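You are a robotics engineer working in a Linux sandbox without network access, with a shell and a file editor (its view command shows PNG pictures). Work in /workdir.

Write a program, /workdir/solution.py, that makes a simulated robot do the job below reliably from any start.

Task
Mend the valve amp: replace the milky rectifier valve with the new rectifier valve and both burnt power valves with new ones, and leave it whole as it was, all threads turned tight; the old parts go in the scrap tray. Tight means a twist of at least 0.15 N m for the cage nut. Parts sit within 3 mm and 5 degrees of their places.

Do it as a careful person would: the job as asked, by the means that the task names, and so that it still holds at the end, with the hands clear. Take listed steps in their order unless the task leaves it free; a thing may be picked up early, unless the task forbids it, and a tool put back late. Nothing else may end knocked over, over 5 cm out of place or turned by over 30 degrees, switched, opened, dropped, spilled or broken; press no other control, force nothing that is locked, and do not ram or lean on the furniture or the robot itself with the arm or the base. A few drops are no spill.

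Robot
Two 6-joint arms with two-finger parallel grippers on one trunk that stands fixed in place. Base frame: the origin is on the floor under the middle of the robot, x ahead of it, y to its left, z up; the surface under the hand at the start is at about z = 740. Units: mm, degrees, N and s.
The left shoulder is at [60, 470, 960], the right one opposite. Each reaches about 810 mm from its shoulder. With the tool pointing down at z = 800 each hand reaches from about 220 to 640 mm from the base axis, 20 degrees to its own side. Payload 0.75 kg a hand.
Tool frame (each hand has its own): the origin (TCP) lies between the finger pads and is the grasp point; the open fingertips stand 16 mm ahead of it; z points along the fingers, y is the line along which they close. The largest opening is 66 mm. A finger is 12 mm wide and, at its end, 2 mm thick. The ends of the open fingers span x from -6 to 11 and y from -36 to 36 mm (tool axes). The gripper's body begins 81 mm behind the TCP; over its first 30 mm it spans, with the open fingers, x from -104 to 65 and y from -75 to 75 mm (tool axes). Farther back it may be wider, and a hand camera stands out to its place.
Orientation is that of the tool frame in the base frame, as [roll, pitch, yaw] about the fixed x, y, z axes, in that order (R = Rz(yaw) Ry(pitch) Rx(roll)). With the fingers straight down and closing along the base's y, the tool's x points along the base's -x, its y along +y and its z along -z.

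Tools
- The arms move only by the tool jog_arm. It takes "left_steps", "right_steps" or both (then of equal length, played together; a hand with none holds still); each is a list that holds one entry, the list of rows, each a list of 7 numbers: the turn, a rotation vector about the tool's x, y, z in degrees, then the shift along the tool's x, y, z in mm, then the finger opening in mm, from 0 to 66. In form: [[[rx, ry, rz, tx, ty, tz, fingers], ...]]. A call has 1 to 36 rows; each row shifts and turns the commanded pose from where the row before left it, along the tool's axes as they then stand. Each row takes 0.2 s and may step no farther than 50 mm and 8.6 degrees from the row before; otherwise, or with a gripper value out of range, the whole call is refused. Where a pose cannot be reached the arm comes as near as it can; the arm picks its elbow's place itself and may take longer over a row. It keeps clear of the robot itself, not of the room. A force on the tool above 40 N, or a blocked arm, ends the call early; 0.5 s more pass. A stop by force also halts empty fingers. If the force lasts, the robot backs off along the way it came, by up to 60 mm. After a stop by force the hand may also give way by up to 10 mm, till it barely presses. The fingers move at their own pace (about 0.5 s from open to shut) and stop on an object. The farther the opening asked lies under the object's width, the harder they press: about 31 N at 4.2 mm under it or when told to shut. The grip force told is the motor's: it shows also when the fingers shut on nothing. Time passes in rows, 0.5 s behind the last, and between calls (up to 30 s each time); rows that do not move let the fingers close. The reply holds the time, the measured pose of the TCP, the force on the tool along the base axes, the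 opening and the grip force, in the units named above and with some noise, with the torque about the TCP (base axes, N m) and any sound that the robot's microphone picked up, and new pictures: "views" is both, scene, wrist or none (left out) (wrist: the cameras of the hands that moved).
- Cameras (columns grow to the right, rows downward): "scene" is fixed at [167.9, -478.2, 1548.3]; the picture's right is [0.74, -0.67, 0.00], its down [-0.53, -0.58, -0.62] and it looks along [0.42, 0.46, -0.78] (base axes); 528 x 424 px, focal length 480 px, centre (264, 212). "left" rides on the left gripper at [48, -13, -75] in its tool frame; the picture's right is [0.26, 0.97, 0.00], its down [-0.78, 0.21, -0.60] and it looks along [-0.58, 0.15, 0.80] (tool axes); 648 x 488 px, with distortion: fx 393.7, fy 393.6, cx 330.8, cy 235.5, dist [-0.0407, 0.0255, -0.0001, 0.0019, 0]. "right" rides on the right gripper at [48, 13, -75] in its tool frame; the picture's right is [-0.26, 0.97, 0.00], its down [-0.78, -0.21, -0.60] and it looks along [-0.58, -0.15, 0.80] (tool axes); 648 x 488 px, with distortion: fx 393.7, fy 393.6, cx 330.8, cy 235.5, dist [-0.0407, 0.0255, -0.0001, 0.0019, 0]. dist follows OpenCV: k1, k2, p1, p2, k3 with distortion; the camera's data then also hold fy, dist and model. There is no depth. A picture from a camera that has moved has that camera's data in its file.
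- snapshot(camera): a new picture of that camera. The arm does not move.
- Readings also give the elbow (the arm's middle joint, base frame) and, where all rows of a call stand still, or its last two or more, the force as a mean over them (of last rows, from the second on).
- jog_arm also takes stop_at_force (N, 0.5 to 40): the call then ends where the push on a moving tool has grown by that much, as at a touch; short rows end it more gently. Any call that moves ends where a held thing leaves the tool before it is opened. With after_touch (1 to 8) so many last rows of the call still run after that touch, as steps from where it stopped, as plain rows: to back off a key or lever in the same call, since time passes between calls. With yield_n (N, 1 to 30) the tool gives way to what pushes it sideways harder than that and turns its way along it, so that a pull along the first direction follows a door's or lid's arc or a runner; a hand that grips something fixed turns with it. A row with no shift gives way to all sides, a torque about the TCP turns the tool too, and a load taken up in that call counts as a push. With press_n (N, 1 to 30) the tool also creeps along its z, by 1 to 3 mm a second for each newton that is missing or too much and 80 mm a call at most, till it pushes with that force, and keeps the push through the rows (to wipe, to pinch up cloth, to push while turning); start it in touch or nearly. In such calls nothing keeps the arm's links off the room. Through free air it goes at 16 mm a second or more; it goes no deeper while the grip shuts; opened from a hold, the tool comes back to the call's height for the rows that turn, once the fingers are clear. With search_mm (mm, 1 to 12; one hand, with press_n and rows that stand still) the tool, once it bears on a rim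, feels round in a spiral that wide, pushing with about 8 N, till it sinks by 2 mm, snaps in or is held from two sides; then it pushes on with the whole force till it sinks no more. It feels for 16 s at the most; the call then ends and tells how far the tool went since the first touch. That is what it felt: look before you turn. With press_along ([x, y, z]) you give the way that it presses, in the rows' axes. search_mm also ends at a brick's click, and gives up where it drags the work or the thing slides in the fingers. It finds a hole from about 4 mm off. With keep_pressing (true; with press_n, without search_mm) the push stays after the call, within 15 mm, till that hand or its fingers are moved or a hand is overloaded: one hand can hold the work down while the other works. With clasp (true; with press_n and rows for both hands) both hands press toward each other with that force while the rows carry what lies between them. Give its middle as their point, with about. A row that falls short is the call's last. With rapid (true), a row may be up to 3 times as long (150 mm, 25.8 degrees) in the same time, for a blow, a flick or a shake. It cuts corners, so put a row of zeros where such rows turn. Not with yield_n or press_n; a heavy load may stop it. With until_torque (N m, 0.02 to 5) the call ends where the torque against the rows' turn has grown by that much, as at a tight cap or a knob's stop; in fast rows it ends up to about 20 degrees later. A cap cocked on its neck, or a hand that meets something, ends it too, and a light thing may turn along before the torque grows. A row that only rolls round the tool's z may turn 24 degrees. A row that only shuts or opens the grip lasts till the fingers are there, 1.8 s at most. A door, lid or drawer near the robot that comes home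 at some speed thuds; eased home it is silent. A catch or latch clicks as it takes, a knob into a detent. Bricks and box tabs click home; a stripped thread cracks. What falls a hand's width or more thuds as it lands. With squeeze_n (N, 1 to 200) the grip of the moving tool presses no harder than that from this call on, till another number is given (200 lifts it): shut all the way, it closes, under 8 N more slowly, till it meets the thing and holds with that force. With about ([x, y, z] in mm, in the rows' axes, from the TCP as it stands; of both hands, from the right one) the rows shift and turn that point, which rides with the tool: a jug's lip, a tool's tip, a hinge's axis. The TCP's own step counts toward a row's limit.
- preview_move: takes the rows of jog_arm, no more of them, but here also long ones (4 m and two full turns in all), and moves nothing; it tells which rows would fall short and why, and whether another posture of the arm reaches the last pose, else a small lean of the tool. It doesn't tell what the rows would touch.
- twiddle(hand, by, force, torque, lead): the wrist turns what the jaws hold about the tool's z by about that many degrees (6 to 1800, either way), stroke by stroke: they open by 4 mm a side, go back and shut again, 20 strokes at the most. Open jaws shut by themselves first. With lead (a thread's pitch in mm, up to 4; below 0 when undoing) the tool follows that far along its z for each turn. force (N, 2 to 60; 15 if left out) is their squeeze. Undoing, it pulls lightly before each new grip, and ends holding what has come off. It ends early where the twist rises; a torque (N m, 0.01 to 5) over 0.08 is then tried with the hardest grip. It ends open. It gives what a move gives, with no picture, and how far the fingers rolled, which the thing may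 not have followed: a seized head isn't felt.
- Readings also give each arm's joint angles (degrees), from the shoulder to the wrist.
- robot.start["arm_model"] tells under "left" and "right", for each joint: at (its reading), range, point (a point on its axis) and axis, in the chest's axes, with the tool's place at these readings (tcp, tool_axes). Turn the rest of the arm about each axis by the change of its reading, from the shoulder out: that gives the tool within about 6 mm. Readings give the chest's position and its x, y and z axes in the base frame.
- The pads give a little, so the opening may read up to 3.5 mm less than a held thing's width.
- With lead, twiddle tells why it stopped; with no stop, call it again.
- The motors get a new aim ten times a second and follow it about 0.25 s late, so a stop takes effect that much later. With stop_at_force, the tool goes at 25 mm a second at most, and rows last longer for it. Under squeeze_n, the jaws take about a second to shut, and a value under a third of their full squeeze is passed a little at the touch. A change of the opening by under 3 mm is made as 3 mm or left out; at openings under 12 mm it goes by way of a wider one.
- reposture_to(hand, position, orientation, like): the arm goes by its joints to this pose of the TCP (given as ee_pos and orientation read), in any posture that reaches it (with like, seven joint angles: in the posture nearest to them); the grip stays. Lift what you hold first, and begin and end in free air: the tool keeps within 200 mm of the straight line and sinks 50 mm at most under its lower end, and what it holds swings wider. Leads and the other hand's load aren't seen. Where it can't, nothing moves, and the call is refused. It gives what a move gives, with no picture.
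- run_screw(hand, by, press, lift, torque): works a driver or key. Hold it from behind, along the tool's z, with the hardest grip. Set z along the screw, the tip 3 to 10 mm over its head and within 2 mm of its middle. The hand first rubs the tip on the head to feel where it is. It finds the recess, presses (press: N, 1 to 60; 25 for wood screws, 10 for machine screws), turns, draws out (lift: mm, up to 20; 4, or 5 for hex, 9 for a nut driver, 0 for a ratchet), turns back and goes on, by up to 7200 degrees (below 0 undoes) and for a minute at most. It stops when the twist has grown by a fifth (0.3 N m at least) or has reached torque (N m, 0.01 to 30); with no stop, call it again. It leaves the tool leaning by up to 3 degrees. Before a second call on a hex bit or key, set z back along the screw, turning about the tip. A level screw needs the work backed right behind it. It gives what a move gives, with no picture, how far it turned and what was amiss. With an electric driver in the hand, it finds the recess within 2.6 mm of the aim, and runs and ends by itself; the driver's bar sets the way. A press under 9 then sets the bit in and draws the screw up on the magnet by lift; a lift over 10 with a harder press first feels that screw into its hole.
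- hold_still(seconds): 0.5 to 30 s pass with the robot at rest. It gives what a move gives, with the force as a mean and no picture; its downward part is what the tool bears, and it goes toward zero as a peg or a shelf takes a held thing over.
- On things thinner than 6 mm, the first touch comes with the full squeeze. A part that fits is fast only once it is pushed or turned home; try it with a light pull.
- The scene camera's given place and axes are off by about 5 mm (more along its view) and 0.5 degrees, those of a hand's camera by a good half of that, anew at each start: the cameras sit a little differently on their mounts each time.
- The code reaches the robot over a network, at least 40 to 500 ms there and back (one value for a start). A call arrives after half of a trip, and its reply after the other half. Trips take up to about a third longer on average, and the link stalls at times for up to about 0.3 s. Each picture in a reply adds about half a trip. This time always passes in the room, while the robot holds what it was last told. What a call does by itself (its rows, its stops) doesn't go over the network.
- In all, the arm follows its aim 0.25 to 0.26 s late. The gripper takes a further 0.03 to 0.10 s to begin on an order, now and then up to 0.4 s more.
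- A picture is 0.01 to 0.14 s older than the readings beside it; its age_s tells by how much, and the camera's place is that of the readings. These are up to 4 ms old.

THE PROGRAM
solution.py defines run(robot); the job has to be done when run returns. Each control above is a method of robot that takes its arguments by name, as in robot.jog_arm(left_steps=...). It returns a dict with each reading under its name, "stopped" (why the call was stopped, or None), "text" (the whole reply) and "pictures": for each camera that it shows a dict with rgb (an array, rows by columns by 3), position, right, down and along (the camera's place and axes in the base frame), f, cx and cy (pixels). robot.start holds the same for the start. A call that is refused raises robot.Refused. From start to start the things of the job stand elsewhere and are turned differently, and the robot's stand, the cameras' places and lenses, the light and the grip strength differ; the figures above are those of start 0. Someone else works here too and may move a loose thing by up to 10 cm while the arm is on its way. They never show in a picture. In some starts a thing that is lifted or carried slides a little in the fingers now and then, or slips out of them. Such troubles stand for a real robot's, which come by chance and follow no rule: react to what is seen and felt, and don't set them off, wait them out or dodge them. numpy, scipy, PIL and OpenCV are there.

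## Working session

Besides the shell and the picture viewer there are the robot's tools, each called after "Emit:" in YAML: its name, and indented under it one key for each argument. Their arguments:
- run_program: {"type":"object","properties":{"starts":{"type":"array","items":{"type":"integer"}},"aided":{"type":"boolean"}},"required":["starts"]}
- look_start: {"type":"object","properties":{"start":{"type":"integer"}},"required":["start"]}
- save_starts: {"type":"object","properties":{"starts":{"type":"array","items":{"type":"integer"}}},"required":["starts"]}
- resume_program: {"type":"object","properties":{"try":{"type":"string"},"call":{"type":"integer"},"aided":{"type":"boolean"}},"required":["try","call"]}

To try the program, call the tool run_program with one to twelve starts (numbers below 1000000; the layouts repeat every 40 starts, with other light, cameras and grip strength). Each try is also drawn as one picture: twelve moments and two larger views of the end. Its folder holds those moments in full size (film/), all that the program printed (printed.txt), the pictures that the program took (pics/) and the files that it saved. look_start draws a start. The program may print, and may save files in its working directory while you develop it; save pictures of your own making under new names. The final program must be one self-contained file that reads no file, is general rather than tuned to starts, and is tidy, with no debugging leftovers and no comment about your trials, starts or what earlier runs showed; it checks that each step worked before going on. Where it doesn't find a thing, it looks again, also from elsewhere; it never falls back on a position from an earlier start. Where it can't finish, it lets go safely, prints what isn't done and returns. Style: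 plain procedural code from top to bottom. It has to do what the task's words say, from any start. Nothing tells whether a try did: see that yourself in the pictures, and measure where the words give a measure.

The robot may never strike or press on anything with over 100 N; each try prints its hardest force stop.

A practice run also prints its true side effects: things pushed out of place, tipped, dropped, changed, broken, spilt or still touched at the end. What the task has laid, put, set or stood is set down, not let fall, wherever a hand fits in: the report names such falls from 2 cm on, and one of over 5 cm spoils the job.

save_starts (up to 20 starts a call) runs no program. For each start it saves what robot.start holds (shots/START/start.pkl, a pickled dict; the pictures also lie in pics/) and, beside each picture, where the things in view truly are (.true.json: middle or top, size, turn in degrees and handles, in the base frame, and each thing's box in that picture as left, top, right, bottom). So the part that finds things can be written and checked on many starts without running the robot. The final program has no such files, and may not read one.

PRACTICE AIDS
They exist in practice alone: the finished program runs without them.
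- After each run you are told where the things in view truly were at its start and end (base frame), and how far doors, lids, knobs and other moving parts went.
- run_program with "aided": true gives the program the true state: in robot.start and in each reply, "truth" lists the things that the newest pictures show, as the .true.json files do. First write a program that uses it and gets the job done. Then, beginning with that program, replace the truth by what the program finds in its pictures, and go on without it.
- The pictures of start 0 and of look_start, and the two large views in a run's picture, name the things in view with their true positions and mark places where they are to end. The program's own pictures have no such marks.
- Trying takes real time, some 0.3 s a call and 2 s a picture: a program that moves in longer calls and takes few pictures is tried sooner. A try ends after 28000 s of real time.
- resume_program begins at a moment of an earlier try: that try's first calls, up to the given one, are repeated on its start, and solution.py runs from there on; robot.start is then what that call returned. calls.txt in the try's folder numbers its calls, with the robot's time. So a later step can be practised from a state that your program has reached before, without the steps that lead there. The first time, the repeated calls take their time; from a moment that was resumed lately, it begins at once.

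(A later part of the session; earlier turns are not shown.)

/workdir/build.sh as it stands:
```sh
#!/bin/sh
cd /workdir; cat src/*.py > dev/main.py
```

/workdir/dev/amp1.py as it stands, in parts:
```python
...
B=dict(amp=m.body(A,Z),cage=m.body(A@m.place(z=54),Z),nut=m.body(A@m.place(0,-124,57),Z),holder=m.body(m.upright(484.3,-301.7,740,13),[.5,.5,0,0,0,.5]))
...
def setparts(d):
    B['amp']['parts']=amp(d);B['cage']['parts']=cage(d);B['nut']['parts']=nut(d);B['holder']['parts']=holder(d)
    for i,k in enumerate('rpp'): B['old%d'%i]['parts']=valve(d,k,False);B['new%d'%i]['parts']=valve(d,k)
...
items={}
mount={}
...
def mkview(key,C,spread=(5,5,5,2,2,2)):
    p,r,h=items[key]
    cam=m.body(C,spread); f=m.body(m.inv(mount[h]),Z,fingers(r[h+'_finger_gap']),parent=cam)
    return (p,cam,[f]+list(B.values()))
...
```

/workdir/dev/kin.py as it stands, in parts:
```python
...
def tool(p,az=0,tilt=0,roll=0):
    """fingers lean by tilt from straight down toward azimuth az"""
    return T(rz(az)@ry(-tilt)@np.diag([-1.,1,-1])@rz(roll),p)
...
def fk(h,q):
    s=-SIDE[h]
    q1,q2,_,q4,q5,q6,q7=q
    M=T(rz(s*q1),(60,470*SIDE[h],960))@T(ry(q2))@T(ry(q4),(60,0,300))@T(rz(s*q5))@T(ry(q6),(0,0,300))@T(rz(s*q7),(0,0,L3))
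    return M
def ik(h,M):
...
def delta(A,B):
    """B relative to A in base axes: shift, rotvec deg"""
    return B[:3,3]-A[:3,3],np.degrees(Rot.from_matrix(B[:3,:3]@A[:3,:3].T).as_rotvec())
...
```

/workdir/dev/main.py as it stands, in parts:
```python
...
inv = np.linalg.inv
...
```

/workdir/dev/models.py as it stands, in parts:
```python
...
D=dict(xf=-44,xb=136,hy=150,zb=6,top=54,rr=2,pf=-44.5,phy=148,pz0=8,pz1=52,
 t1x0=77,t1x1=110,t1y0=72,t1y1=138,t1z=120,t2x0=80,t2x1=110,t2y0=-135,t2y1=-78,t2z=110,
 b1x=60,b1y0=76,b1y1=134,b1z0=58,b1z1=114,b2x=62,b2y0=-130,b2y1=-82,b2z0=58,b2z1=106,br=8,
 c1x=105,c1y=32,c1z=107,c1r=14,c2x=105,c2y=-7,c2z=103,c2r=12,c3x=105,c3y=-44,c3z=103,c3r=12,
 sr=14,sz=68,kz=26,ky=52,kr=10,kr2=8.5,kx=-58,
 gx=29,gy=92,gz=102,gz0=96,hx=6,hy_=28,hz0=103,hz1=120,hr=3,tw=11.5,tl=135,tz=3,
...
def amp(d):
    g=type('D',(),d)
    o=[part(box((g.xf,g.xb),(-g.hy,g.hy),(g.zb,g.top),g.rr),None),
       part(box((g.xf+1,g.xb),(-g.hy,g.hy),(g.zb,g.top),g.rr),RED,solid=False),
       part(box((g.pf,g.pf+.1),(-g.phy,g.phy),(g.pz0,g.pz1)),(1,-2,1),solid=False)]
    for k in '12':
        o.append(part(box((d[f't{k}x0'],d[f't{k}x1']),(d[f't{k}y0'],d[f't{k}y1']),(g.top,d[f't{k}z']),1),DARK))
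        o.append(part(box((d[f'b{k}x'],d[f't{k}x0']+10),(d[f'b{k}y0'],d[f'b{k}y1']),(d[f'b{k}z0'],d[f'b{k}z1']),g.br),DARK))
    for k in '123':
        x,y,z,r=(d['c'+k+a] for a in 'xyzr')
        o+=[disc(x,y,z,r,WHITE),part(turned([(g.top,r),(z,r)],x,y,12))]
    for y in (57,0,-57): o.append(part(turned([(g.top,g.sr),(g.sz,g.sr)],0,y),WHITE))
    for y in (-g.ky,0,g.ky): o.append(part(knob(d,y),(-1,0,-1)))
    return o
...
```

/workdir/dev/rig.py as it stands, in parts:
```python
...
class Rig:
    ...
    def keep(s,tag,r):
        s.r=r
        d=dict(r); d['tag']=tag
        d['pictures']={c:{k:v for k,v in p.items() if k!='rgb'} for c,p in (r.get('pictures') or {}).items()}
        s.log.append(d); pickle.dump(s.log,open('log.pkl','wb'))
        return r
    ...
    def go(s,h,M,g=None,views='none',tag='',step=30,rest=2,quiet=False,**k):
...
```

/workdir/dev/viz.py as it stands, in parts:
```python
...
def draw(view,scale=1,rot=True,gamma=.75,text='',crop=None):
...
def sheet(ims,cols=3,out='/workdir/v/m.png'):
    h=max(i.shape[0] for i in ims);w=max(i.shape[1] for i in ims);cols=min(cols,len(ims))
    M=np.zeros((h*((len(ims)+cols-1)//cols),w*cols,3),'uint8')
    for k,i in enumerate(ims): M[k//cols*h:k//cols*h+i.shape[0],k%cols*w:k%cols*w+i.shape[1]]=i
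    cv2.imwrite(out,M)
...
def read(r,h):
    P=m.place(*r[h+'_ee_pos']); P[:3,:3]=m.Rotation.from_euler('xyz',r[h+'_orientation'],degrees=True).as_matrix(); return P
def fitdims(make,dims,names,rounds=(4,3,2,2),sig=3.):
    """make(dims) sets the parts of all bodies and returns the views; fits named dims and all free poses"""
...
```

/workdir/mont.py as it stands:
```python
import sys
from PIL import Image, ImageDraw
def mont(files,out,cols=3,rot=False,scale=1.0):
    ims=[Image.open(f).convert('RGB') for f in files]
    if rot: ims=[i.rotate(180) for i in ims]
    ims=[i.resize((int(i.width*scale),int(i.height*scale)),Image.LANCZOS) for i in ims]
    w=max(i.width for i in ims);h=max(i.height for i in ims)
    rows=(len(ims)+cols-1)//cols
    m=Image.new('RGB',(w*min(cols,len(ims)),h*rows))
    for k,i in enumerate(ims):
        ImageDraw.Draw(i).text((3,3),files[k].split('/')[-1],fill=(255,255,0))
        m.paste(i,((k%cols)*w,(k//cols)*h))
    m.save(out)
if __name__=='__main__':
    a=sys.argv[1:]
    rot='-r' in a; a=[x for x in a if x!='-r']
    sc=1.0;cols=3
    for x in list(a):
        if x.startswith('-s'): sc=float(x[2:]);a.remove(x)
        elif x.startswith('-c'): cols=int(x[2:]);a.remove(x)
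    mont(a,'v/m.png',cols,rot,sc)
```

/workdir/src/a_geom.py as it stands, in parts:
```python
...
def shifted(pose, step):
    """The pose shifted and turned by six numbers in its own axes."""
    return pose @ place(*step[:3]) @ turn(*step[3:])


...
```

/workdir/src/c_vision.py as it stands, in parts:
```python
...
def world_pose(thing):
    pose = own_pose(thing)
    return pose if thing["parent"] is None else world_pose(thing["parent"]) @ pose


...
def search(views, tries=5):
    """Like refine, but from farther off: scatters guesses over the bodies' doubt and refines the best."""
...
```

View /workdir/v/m.png

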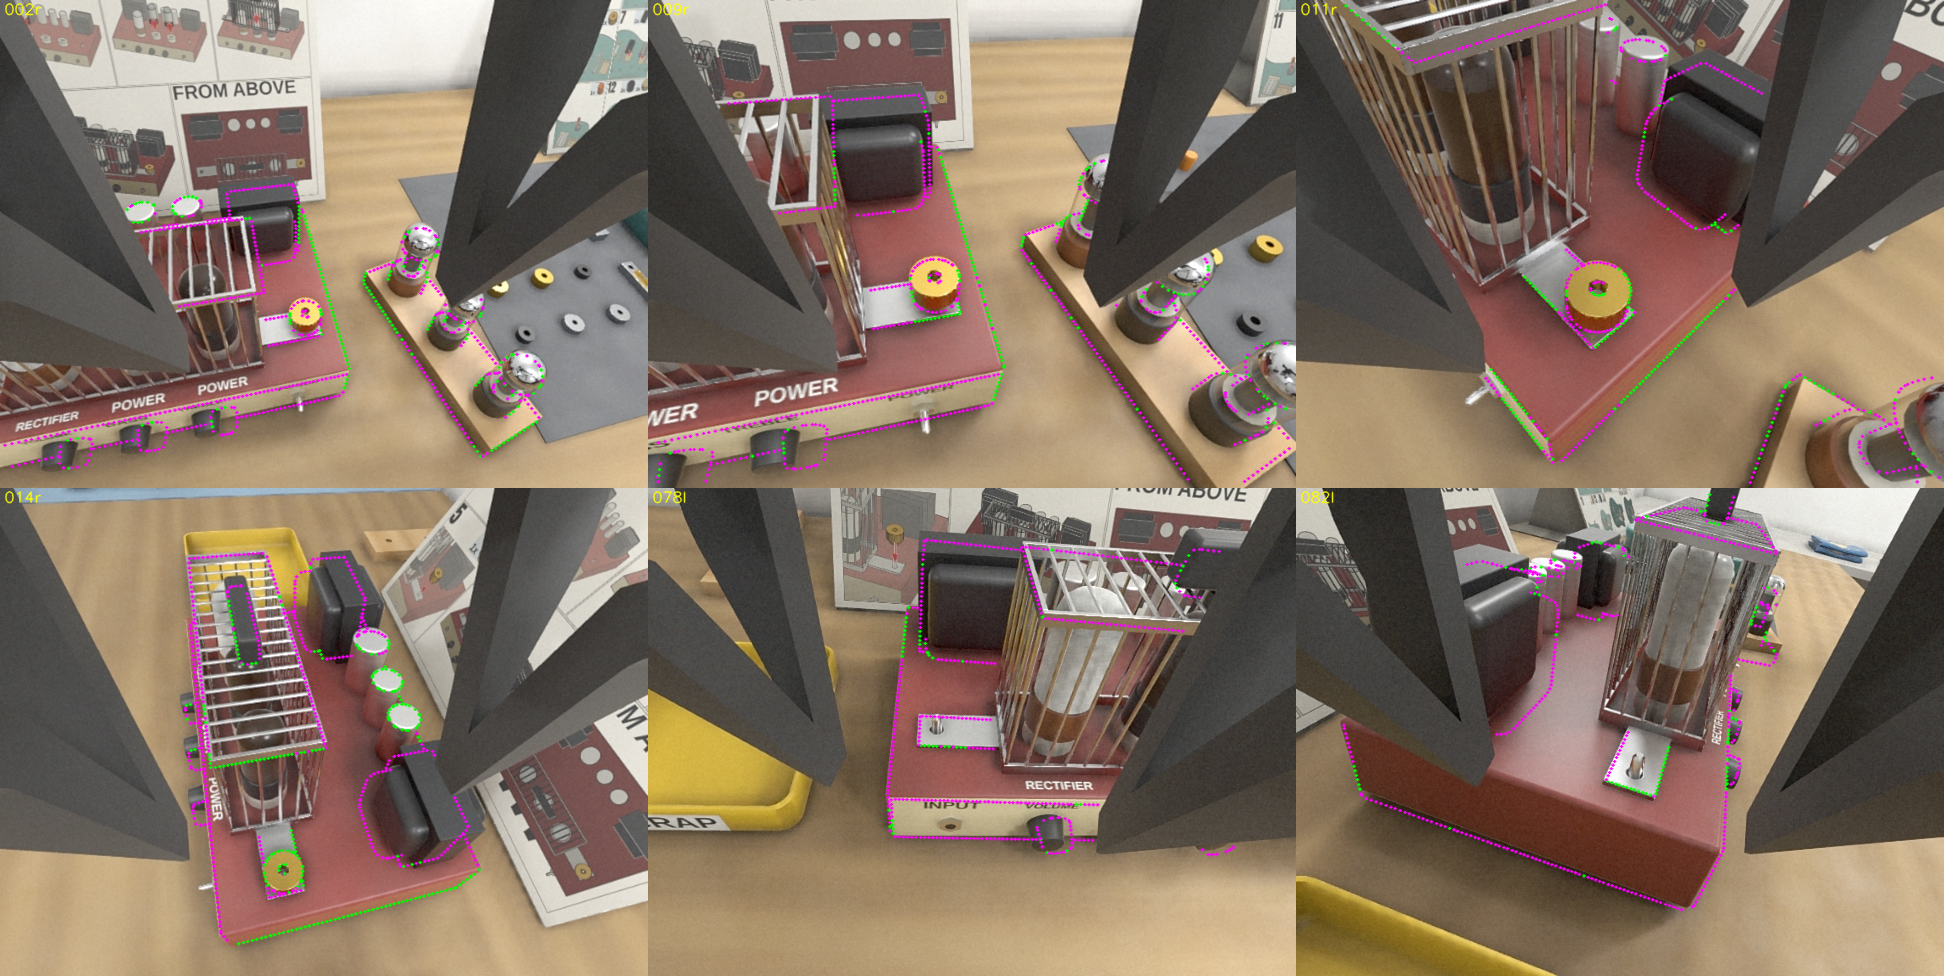

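```bash
cd /workdir/dev; sed -i 's/for y in (-g.ky,0,g.ky): o.append/for y in (g.ky0-g.ky,g.ky0,g.ky0+g.ky): o.append/; s/kz=26,ky=52/kz=26,ky0=8,ky=48/; s/t1x0=77,t1x1=110/t1x0=88,t1x1=122/; s/t2x0=80,t2x1=110/t2x0=90,t2x1=122/; s/b1x=60/b1x=74/; s/b2x=62/b2x=76/' models.py
cat > amp2.py <<'E'
from amp1 import *
def true_from(key,ref):
    # carry the correction of a fitted view over to another
    p,r,h=items[key];p0,r0,_=items[ref]
    Tt=m.world_pose(V[ref][1])@m.inv(mount[h]);R0=read(r0,h);R=read(r,h)
    o=R.copy();o[:3,:3]=Tt[:3,:3]@R0[:3,:3].T@R[:3,:3];o[:3,3]+=Tt[:3,3]-R0[:3,3]
    return o@mount[h]
V={k:mkview(k,cams[k[:3]]) for k in items if k[:3] in cams}
def make(d):
    setparts(d);return list(V.values())
fixed='xf hy top sr sz pr pz nc hs hh hl hw tl nz1 nr pbr rbr rr br hr gz0'.split()
names=[n for n in D if n not in fixed]
fitdims(make,D,names,rounds=(10,8,6,4))
for k in ('003r','006r','007r','015r','017r','018r','020r','021r','022r','024r','079l','084l'):
    V[k]=mkview(k,true_from(k,'009r' if k[-1]=='r' else '078l'),(4,4,4,1,1,1)); 
    sp=B['holder']['spread'].copy();B['holder']['spread'][:]=0
    m.search([V[k]]);B['holder']['spread']=sp
    print(k,V[k][1]['step'],B['amp']['match'])
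fitdims(make,D,names,rounds=(6,4,3,3,2))
pickle.dump(D,open('dims.pkl','wb'));pickle.dump({k:m.world_pose(v[1]) for k,v in V.items()},open('cams1.pkl','wb'))
sheet([draw(V[k],text=k) for k in ('005r','009r','014r','024r','078l','082l')])
E
time python3 amp2.py
```

```text
inl 0.8343942320037684 mad 0.17054837714073773
xb=135.69(0.17), zb=8.22(0.17), pf=-43.88(0.06), phy=148.61(0.09), pz0=10.10(0.20), pz1=53.20(0.15), t1x0=87.17(0.26), t1x1=118.10(0.24), t1y0=65.96(0.42), t1y1=137.95(0.11), t1z=119.67(0.18), t2x0=87.25(0.18), t2x1=118.12(0.40), t2y0=-137.94(0.11), t2y1=-72.12(0.17), t2z=109.50(0.23), b1x=73.59(0.16), b1y0=65.89(0.23), b1y1=129.84(0.19), b1z0=55.13(0.19), b1z1=108.32(0.33), b2x=74.35(0.19), b2y0=-129.87(0.17), b2y1=-79.83(0.22), b2z0=54.72(0.25), b2z1=102.12(0.30), c1x=103.98(0.27), c1y=31.78(0.28), c1z=105.40(0.19), c1r=14.91(0.18), c2x=104.09(0.22), c2y=-8.21(0.23), c2z=101.49(0.17), c2r=11.91(0.14), c3x=103.97(0.21), c3y=-44.28(0.19), c3z=101.64(0.17), c3r=11.81(0.11), kz=26.19(0.14), ky0=9.95(0.07), ky=50.05(0.07), kr=10.64(0.08), kr2=8.48(0.09), kx=-57.93(0.08), gx=29.13(0.05), gy=88.05(0.09), gz=100.24(0.10), hx=6.65(0.10), hy_=29.92(0.11), hz0=100.19(0.13), hz1=114.05(0.14), tw=11.99(0.03), tz=2.94(0.10), nz0=1.61(0.23), nh=3.16(0.08), pbz=32.45(0.44), pgr=13.03(0.14), rbz=33.24(0.68), rgr=16.46(0.11), por=7.38(0.11), poz0=39.85(0.29), poz1=59.38(1.28), pdz=62.44(0.27), ror=7.45(0.08), roz0=40.08(0.31), roz1=59.86(1.27), rdz=73.28(0.23)
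003r [ 3.44 -2.03  1.18 -0.78 -0.74  1.37] 0.8871721765338975
006r [ 2.09 -0.45  0.29 -0.17  0.53  0.58] 0.9613029795677163
007r [-0.32  0.53 -0.89  0.18  1.41 -0.1 ] 0.9141482090463444
015r [ 5.32 -0.99  1.32  0.09 -1.01  0.26] 0.7695874477619733
017r [ 5.53 -2.07 -0.33 -0.83 -0.54  0.24] 0.7531327995277891
018r [-1.63  2.31 -0.43  0.66 -0.26 -0.32] 0.9642857142857143
020r [-2.    1.51 -1.18  0.82  0.32 -0.57] 0.933116794696876
021r [-1.29 -1.6  -3.09  0.04 -0.09 -0.1 ] 0.90625
022r [-0.12 -0.58 -1.93  0.05  1.07 -0.12] 0.8407665484481388
024r [-1.3   1.47 -2.71  1.05  1.85 -0.79] 0.848537802696228
079l [ 2.03  0.7   4.85 -0.58  1.66 -0.08] 0.8663366336633663
084l [ 3.99 -0.67  1.22 -0.1  -1.31  0.62] 0.8638779828063795
inl 0.8243092918462692 mad 0.15433245410533886
xb=135.37(0.15), zb=8.51(0.14), pf=-43.79(0.05), phy=148.59(0.09), pz0=9.62(0.14), pz1=52.84(0.11), t1x0=87.02(0.19), t1x1=117.05(0.22), t1y0=65.74(0.45), t1y1=137.89(0.09), t1z=120.01(0.16), t2x0=87.20(0.15), t2x1=117.03(0.19), t2y0=-138.06(0.09), t2y1=-72.16(0.11), t2z=109.28(0.17), b1x=73.45(0.15), b1y0=66.14(0.19), b1y1=129.64(0.13), b1z0=55.06(0.19), b1z1=113.13(0.29), b2x=74.22(0.17), b2y0=-129.77(0.16), b2y1=-79.93(0.18), b2z0=54.11(0.20), b2z1=102.08(0.27), c1x=103.89(0.20), c1y=31.77(0.17), c1z=105.28(0.17), c1r=14.79(0.10), c2x=103.99(0.19), c2y=-8.14(0.16), c2z=101.22(0.17), c2r=11.77(0.09), c3x=103.87(0.19), c3y=-44.22(0.13), c3z=101.41(0.17), c3r=11.72(0.08), kz=26.27(0.12), ky0=9.99(0.07), ky=50.03(0.06), kr=10.68(0.07), kr2=8.54(0.08), kx=-57.98(0.08), gx=29.08(0.03), gy=88.09(0.07), gz=100.17(0.09), hx=6.70(0.09), hy_=29.83(0.09), hz0=100.13(0.13), hz1=113.85(0.14), tw=12.00(0.04), tz=2.75(0.08), nz0=1.97(0.21), nh=3.16(0.09), pbz=32.37(0.25), pgr=12.92(0.07), rbz=32.55(0.34), rgr=16.28(0.10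), por=7.37(0.07), poz0=39.77(0.18), poz1=59.41(1.04), pdz=62.33(0.16), ror=7.41(0.08), roz0=40.12(0.25), roz1=56.20(1.09), rdz=72.99(0.19)
real	0m40.820s
user	0m40.326s
sys	0m0.778s
```

View /workdir/v/m.png

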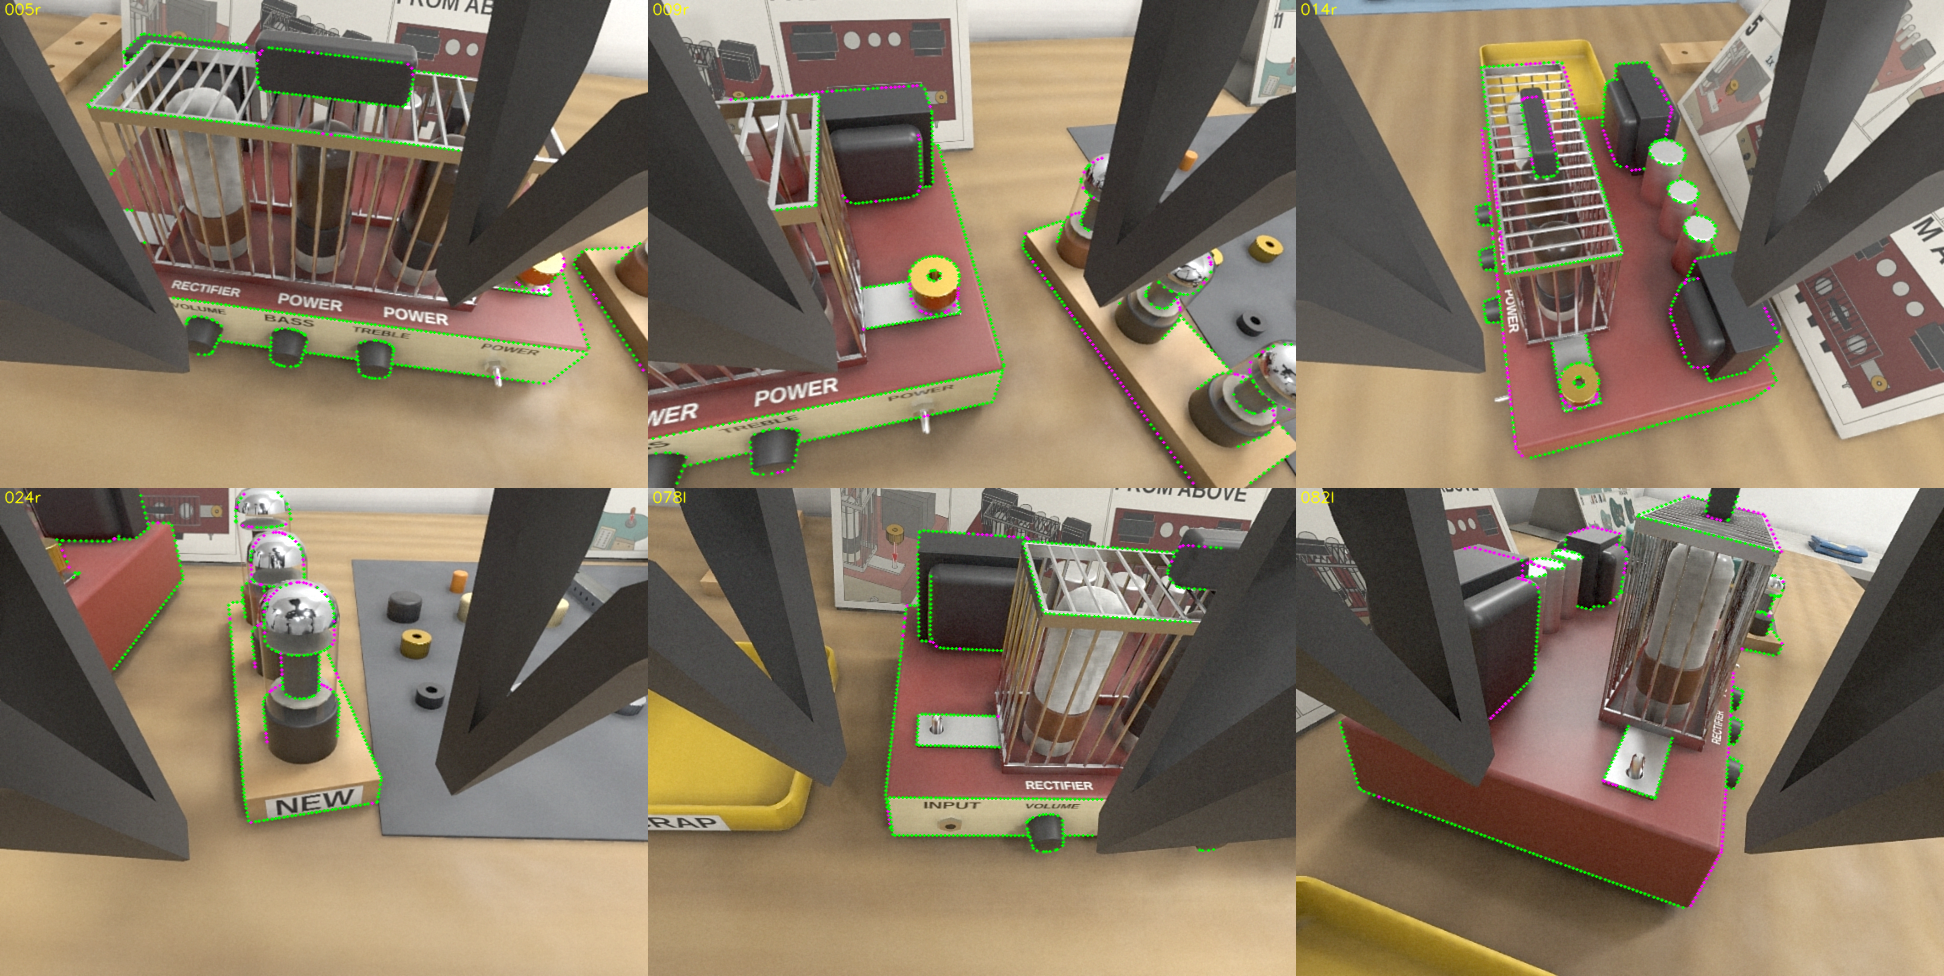

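```bash
cd /workdir/dev; cat > corr1.py <<'E'
from amp1 import *
import kin
from scipy.optimize import least_squares
C=pickle.load(open('cams1.pkl','rb'))
for h in ('right','left'):
    ks=sorted(k for k in C if k[-1]==h[0])
    Ts=[C[k]@m.inv(mount[h]) for k in ks];Rs=[read(items[k][1],h) for k in ks];Q=[kin.ik(h,R)[0] for R in Rs]
    def mod(x,R,q):
        M=kin.fk(h,q+np.insert(x[:6],2,0))
        M=m.shifted(M,x[6:12]); M[:3,3]+=x[12:15]; return M
    def res(x): return np.r_[np.concatenate([np.concatenate(kin.delta(mod(x,R,q),T))*[1,1,1,3,3,3] for T,R,q in zip(Ts,Rs,Q)]),x*.1]
    s=least_squares(res,np.zeros(15));print(h,s.x)
    for k,T,R,q in zip(ks,Ts,Rs,Q): print(k,*kin.delta(R,T),'dq',np.delete(kin.ik(h,T)[0]-q,2).round(1),np.delete(q,2).round(),'res',np.concatenate(kin.delta(mod(s.x,R,q),T)).round(1))
E
python3 corr1.py
```

```text
right [ 1.12  0.65 -0.15 -4.24 -0.43  0.18 -0.45 -0.53  1.1   0.56  0.06  0.18 -2.68  4.29  3.05]
002r [ 2.95  2.28 -2.9 ] [-3.59 -2.95  1.07] dq [ 1.9  1.1 -1.  -4.6  0.4  1.1] [43. 21. 72.  0. 87. 43.] res [-0.8  0.8 -0.9  0.1 -0.1  0.1]
003r [ 2.4   3.88 -3.9 ] [-3.39 -3.28  0.56] dq [ 1.8  2.  -2.8 -4.7  1.4  0.7] [50. 39. 46.  0. 95. 31.] res [-0.4  0.9 -1.1 -0.1  0.1  0.2]
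005r [ 2.66  2.8  -4.01] [-3.38 -3.21  1.48] dq [ 1.7  1.6 -2.1 -4.7  1.1  0.9] [50. 39. 60.  0. 80. 30.] res [ 0.4  0.1 -1.2 -0.2  0.1  0. ]
006r [ 2.91  4.13 -2.69] [-2.89 -2.91  2.23] dq [ 1.4  1.7 -2.2 -4.3  1.5  0.6] [56. 40. 73. -9. 61. 61.] res [ 1.8 -0.7 -1.9 -0.2  0.2 -0.2]
007r [ 2.09  3.41 -1.62] [-2.76 -2.57  3.19] dq [ 1.6  1.  -0.9 -4.7  0.6  1.1] [ 49.  29.  97. -10.  49.  55.] res [ 0.9 -1.3 -1.1 -0.  -0.1 -0.1]
009r [ 2.44  1.37 -2.26] [-3.65 -2.51  2.08] dq [ 1.8  0.9 -0.9 -4.6  0.4  1.1] [38. 29. 80.  0. 71. 38.] res [ 0.3  0.1  0.1  0.1 -0.1 -0. ]
011r [ 1.85  2.03 -2.13] [-3.83 -2.57  2.21] dq [ 1.9  0.7 -0.6 -5.   0.   1.5] [ 33.  34.  77.   0.  68. -26.] res [ 0.4 -0.   0.4 -0.2  0.  -0.1]
013r [-0.33  1.77 -3.21] [-3.9  -2.04  2.54] dq [ 1.9  0.3 -0.3 -5.  -0.3  1.5] [ 25.  34.  82.  11.  61. -69.] res [ 0.7 -0.2  1.4 -0.3  0.1  0. ]
014r [ 1.72  3.45 -1.76] [-4.03 -2.73  0.85] dq [ 2.1  0.7 -0.7 -4.9 -0.1  1.2] [ 31.  33.  57.   0.  90. -58.] res [-0.7  1.5  0.9 -0.3  0.   0.1]
015r [ 0.03  4.23 -3.92] [-4.02 -2.59  1.12] dq [ 2.   0.8 -1.  -5.3  0.1  1.5] [ 33.  33.  63.   9.  67. -28.] res [-0.6  0.8  0.7 -0.2  0.   0.1]
017r [-0.19  5.55 -2.66] [-3.47 -3.14  1.38] dq [ 1.9  1.2 -1.3 -5.2  0.6  1.1] [46. 33. 64. -3. 59.  7.] res [-0.9 -0.  -1.  -0.2  0.   0.3]
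018r [ 2.65 -0.36 -1.15] [-3.93 -1.76  2.1 ] dq [ 1.9  0.5 -0.4 -4.5  0.1  1.1] [25. 12. 95.  0. 73. 25.] res [ 0.   0.4  0.3  0.3 -0.1  0.1]
020r [ 1.77  0.38 -0.81] [-3.85 -1.61  2.66] dq [ 1.9  0.4 -0.3 -4.8  0.1  1.5] [23. 19. 99.  0. 61. 10.] res [ 0.4 -0.   1.   0.2 -0.1 -0.1]
021r [-1.16  0.3  -0.86] [-3.85 -2.6   2.1 ] dq [ 1.9 -0.8  1.7 -4.9 -1.8  1.6] [20. 30. 80.  0. 69.  8.] res [-2.2 -0.3  1.6  0.5 -1.2 -0.1]
022r [ 0.8   0.35 -0.91] [-3.73 -1.62  2.77] dq [ 1.9 -0.   0.3 -4.7 -0.7  1.5] [ 16.  24.  96.   1.  60. -83.] res [ 0.3 -0.7  1.2 -0.2 -0.1 -0.2]
024r [ 0.21  3.4  -0.49] [-2.88 -1.42  3.91] dq [ 2.3  0.4 -0.2 -6.   0.2  3.2] [ 28.   9. 133.  -5.  28.  20.] res [ 0.3 -1.1 -0.2 -0.1 -0.2 -0.2]
left [-2.24  0.21 -0.98  5.48  3.39 -0.67 -2.22  1.09 -2.72  0.53  0.19  0.67  3.24  2.09 -2.18]
076l [ 0.82 10.54  5.27] [-2.36  6.02  0.55] dq [-3.3  0.5 -1.6  5.9  3.7 -2.3] [47. 30. 58.  0. 92. 47.] res [ 0.3  1.   0.5  0.2  0.1 -0. ]
078l [ 3.02 11.06  2.41] [-1.5   6.06  2.43] dq [-3.1  0.4 -1.5  6.2  3.7 -2.5] [52. 34. 72. -5. 67. 35.] res [-0.1  0.2  0.5  0.   0.1  0. ]
079l [ 6.96 15.6  -0.11] [-0.38  5.67  3.94] dq [-3.2 -0.1 -1.   6.6  3.2 -3. ] [ 60.  40.  76. -19.  53.  60.] res [ 0.2 -0.6  1.3 -0.1  0.3 -0.1]
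080l [ 4.15 10.05  2.  ] [-2.    5.67  2.78] dq [-3.   0.7 -2.1  6.3  4.2 -2.5] [45. 39. 74. -2. 54.  6.] res [-0.6 -0.7 -0.1 -0.  -0.  -0.1]
082l [3.22 5.18 7.27] [-3.47  5.09  1.64] dq [-2.6  1.3 -3.   5.6  4.9 -1.5] [ 32.  41.  69.  14.  63. -63.] res [-0.4 -0.3 -0.8 -0.2 -0.  -0. ]
083l [2.09 6.81 8.18] [-3.67  4.92  0.02] dq [-2.7  1.6 -3.4  5.7  4.9 -1.4] [ 32.  37.  57.  17.  79. -60.] res [ 0.3  0.4 -1.6 -0.2 -0.   0.1]
084l [ 4.63 12.36  0.58] [-1.78  5.86  1.04] dq [-3.   0.8 -2.2  6.4  4.1 -2.3] [49. 37. 54. -4. 65.  9.] res [ 0.3 -0.1  0.1 -0.1 -0.   0.1]
```

```bash
cd /workdir
cat > solution.py <<'E'
import sys; sys.path.insert(0,'/workdir/dev')
from rig import *
def run(robot):
    g=Rig(robot)
    g.go('left',tool([300,200,1060]))
    g.go('right',tool([330,-120,1000],0,0),g=32)
    g.go('left',tool([310,130,1030],-90,50))
    g.go('left',tool([310,40,1030],-90,55),views='both')
    for az in (45,90,135):
        g.go('right',tool([330,-120,1000],az,0))
        g.keep('snap',robot.snapshot(camera='left'))
E
```

```text
(no output)
```

Emit:
run_program:
  starts: [0]

```text
start 0: the program ran to its end; ended at 20 s after 10 calls; force stops 0; side effects: none; picture: runs/008_start0/film.png
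truly, at the start (base frame, mm): valve cage middle [501.0, -50.0, 854.0], turned -90.0 degrees; new rectifier valve middle [547.0, -287.0, 789.0], turned -77.0 degrees; new power valve middle [484.0, -302.0, 785.0], turned -77.0 degrees; new power valve middle [422.0, -316.0, 785.0], turned -77.0 degrees; cage nut middle [501.0, -174.0, 806.0], turned -90.0 degrees; milky rectifier valve middle [501.0, 7.0, 841.0], turned -90.0 degrees; burnt power valve middle [501.0, -50.0, 837.0], turned -90.0 degrees; burnt power valve middle [501.0, -107.0, 837.0], turned -90.0 degrees; scrap tray top [537.0, 230.0, 744.0], turned -90.0 degrees; valve holder middle [484.0, -302.0, 748.0], turned -77.0 degrees; valve amplifier middle [540.0, -50.0, 800.0], turned -90.0 degrees
truly, at the end (base frame, mm): valve cage middle [501.0, -50.0, 854.0], turned -90.0 degrees; new rectifier valve middle [547.0, -287.0, 789.0], turned -77.0 degrees; new power valve middle [484.0, -302.0, 785.0], turned -77.0 degrees; new power valve middle [422.0, -316.0, 785.0], turned -77.0 degrees; cage nut middle [501.0, -174.0, 806.0], turned -90.0 degrees; milky rectifier valve middle [501.0, 7.0, 841.0], turned -90.0 degrees; burnt power valve middle [501.0, -50.0, 837.0], turned -90.0 degrees; burnt power valve middle [501.0, -107.0, 837.0], turned -90.0 degrees; scrap tray top [537.0, 230.0, 744.0], turned -90.0 degrees; valve amplifier middle [540.0, -50.0, 800.0], turned -90.0 degrees; valve holder middle [484.0, -302.0, 748.0], turned -77.0 degrees; tailpiece spacer middle [472.0, -385.0, 746.0], turned -90.0 degrees; scrap tray middle [537.0, 230.0, 755.0], turned -90.0 degrees; thumb nut middle [527.0, -385.0, 748.0], turned -90.0 degrees; thumbwheel middle [472.0, -440.0, 746.0], turned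 -90.0 degrees; tone knob middle [582.0, -385.0, 750.0], turned -90.0 degrees
1  l [ 300.  200. 1060.] err [ 0.2 -2.9 -4.4] [0.6 0.5 0.2] F [2.79, -2.73, 1.47] gap 66.1 0.0 q [48.6, 1.3, 0.0, 89.4, 0.0, 90.1, 48.8] 
2  r [ 330. -120. 1000.] err [ 0.8 -1.5  7.8] [ 0.8 -0.4  0. ] F [0.41, 0.15, 1.42] gap 31.8 0.0 q [52.1, 15.9, 0.0, 78.9, 0.2, 84.4, 52.0] 
3  l [ 310.  130. 1030.] err [-0.9  0.7  4.2] [-0.5 -0.8 -0.1] F [-1.0, 0.09, 0.66] gap 66.1 0.1 q [36.8, -6.0, 0.0, 116.2, 54.5, 48.8, -83.6] 
4  l [ 310.   40. 1030.] err [-3.   3.9  1.1] [-0.1 -0.1 -0. ] F [-2.17, 2.35, -0.19] gap 66.1 0.1 q [46.8, 4.1, 0.0, 107.3, 60.7, 40.0, -82.1] 
5  r [ 330. -120. 1000.] err [-0.3 -0.5  3.6] [ 0.4 -0.4 -0.3] F [-1.16, -1.79, -0.41] gap 31.8 0.2 q [52.3, 16.3, 0.0, 79.0, 0.0, 84.2, 7.6] 
7  r [ 330. -120. 1000.] err [-0.6 -0.2  3.3] [ 0.4 -0.2 -0.2] F [-0.48, -0.27, 0.53] gap 31.8 0.0 q [52.3, 16.3, 0.0, 79.0, 0.1, 84.2, -37.5] 
9  r [ 330. -120. 1000.] err [-0.3  0.2  3. ] [ 0.4 -0.3 -0.4] F [-0.49, -0.68, -0.07] gap 31.8 0.1 q [52.4, 16.4, 0.0, 79.0, 0.0, 84.1, -82.3]
```

```bash
cd /workdir; python3 -c "
import cv2,glob
fs=sorted(glob.glob('runs/008*/pics/*_left.png'))[1:]
for i,f in enumerate(fs):
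    im=cv2.imread(f);cv2.imwrite(f'v/g{i}.png',((im/255)**.6*255).astype('uint8'))
print(fs)
"; python3 mont.py -r -c2 v/g[0-3].png
```

```text
['runs/008_start0/pics/005_left.png', 'runs/008_start0/pics/007_left.png', 'runs/008_start0/pics/010_left.png', 'runs/008_start0/pics/012_left.png']
```

View /workdir/v/m.png

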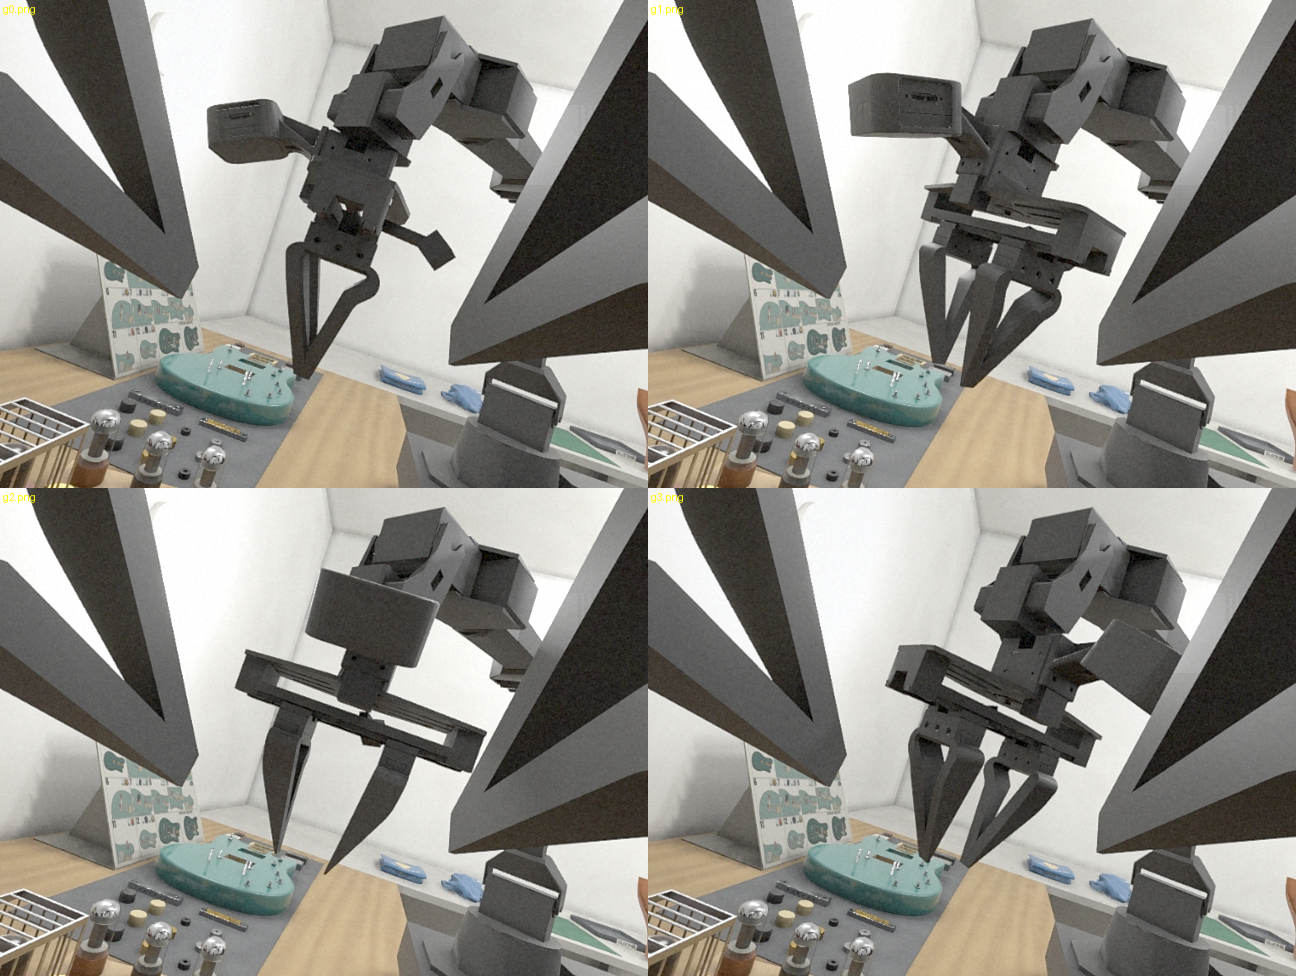

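```bash
cd /workdir; ls; ls src dev runs; cat build.sh
```

```text
build.sh
dev
mont.py
pics
runs
shots
solution.py
src
start0
tab.py
v
dev:
__pycache__
amp1.py
amp2.py
ba0.py
cams0.pkl
cams1.pkl
corr1.py
data.py
dims.pkl
fing.py
fing2.py
kin.py
main.py
models.py
rig.py
viz.py

runs:
002_start1
004_start0
005_start0
006_start0
007_start1
008_start0

src:
a_geom.py
c_vision.py
#!/bin/sh
cd /workdir; cat src/*.py > dev/main.py
```

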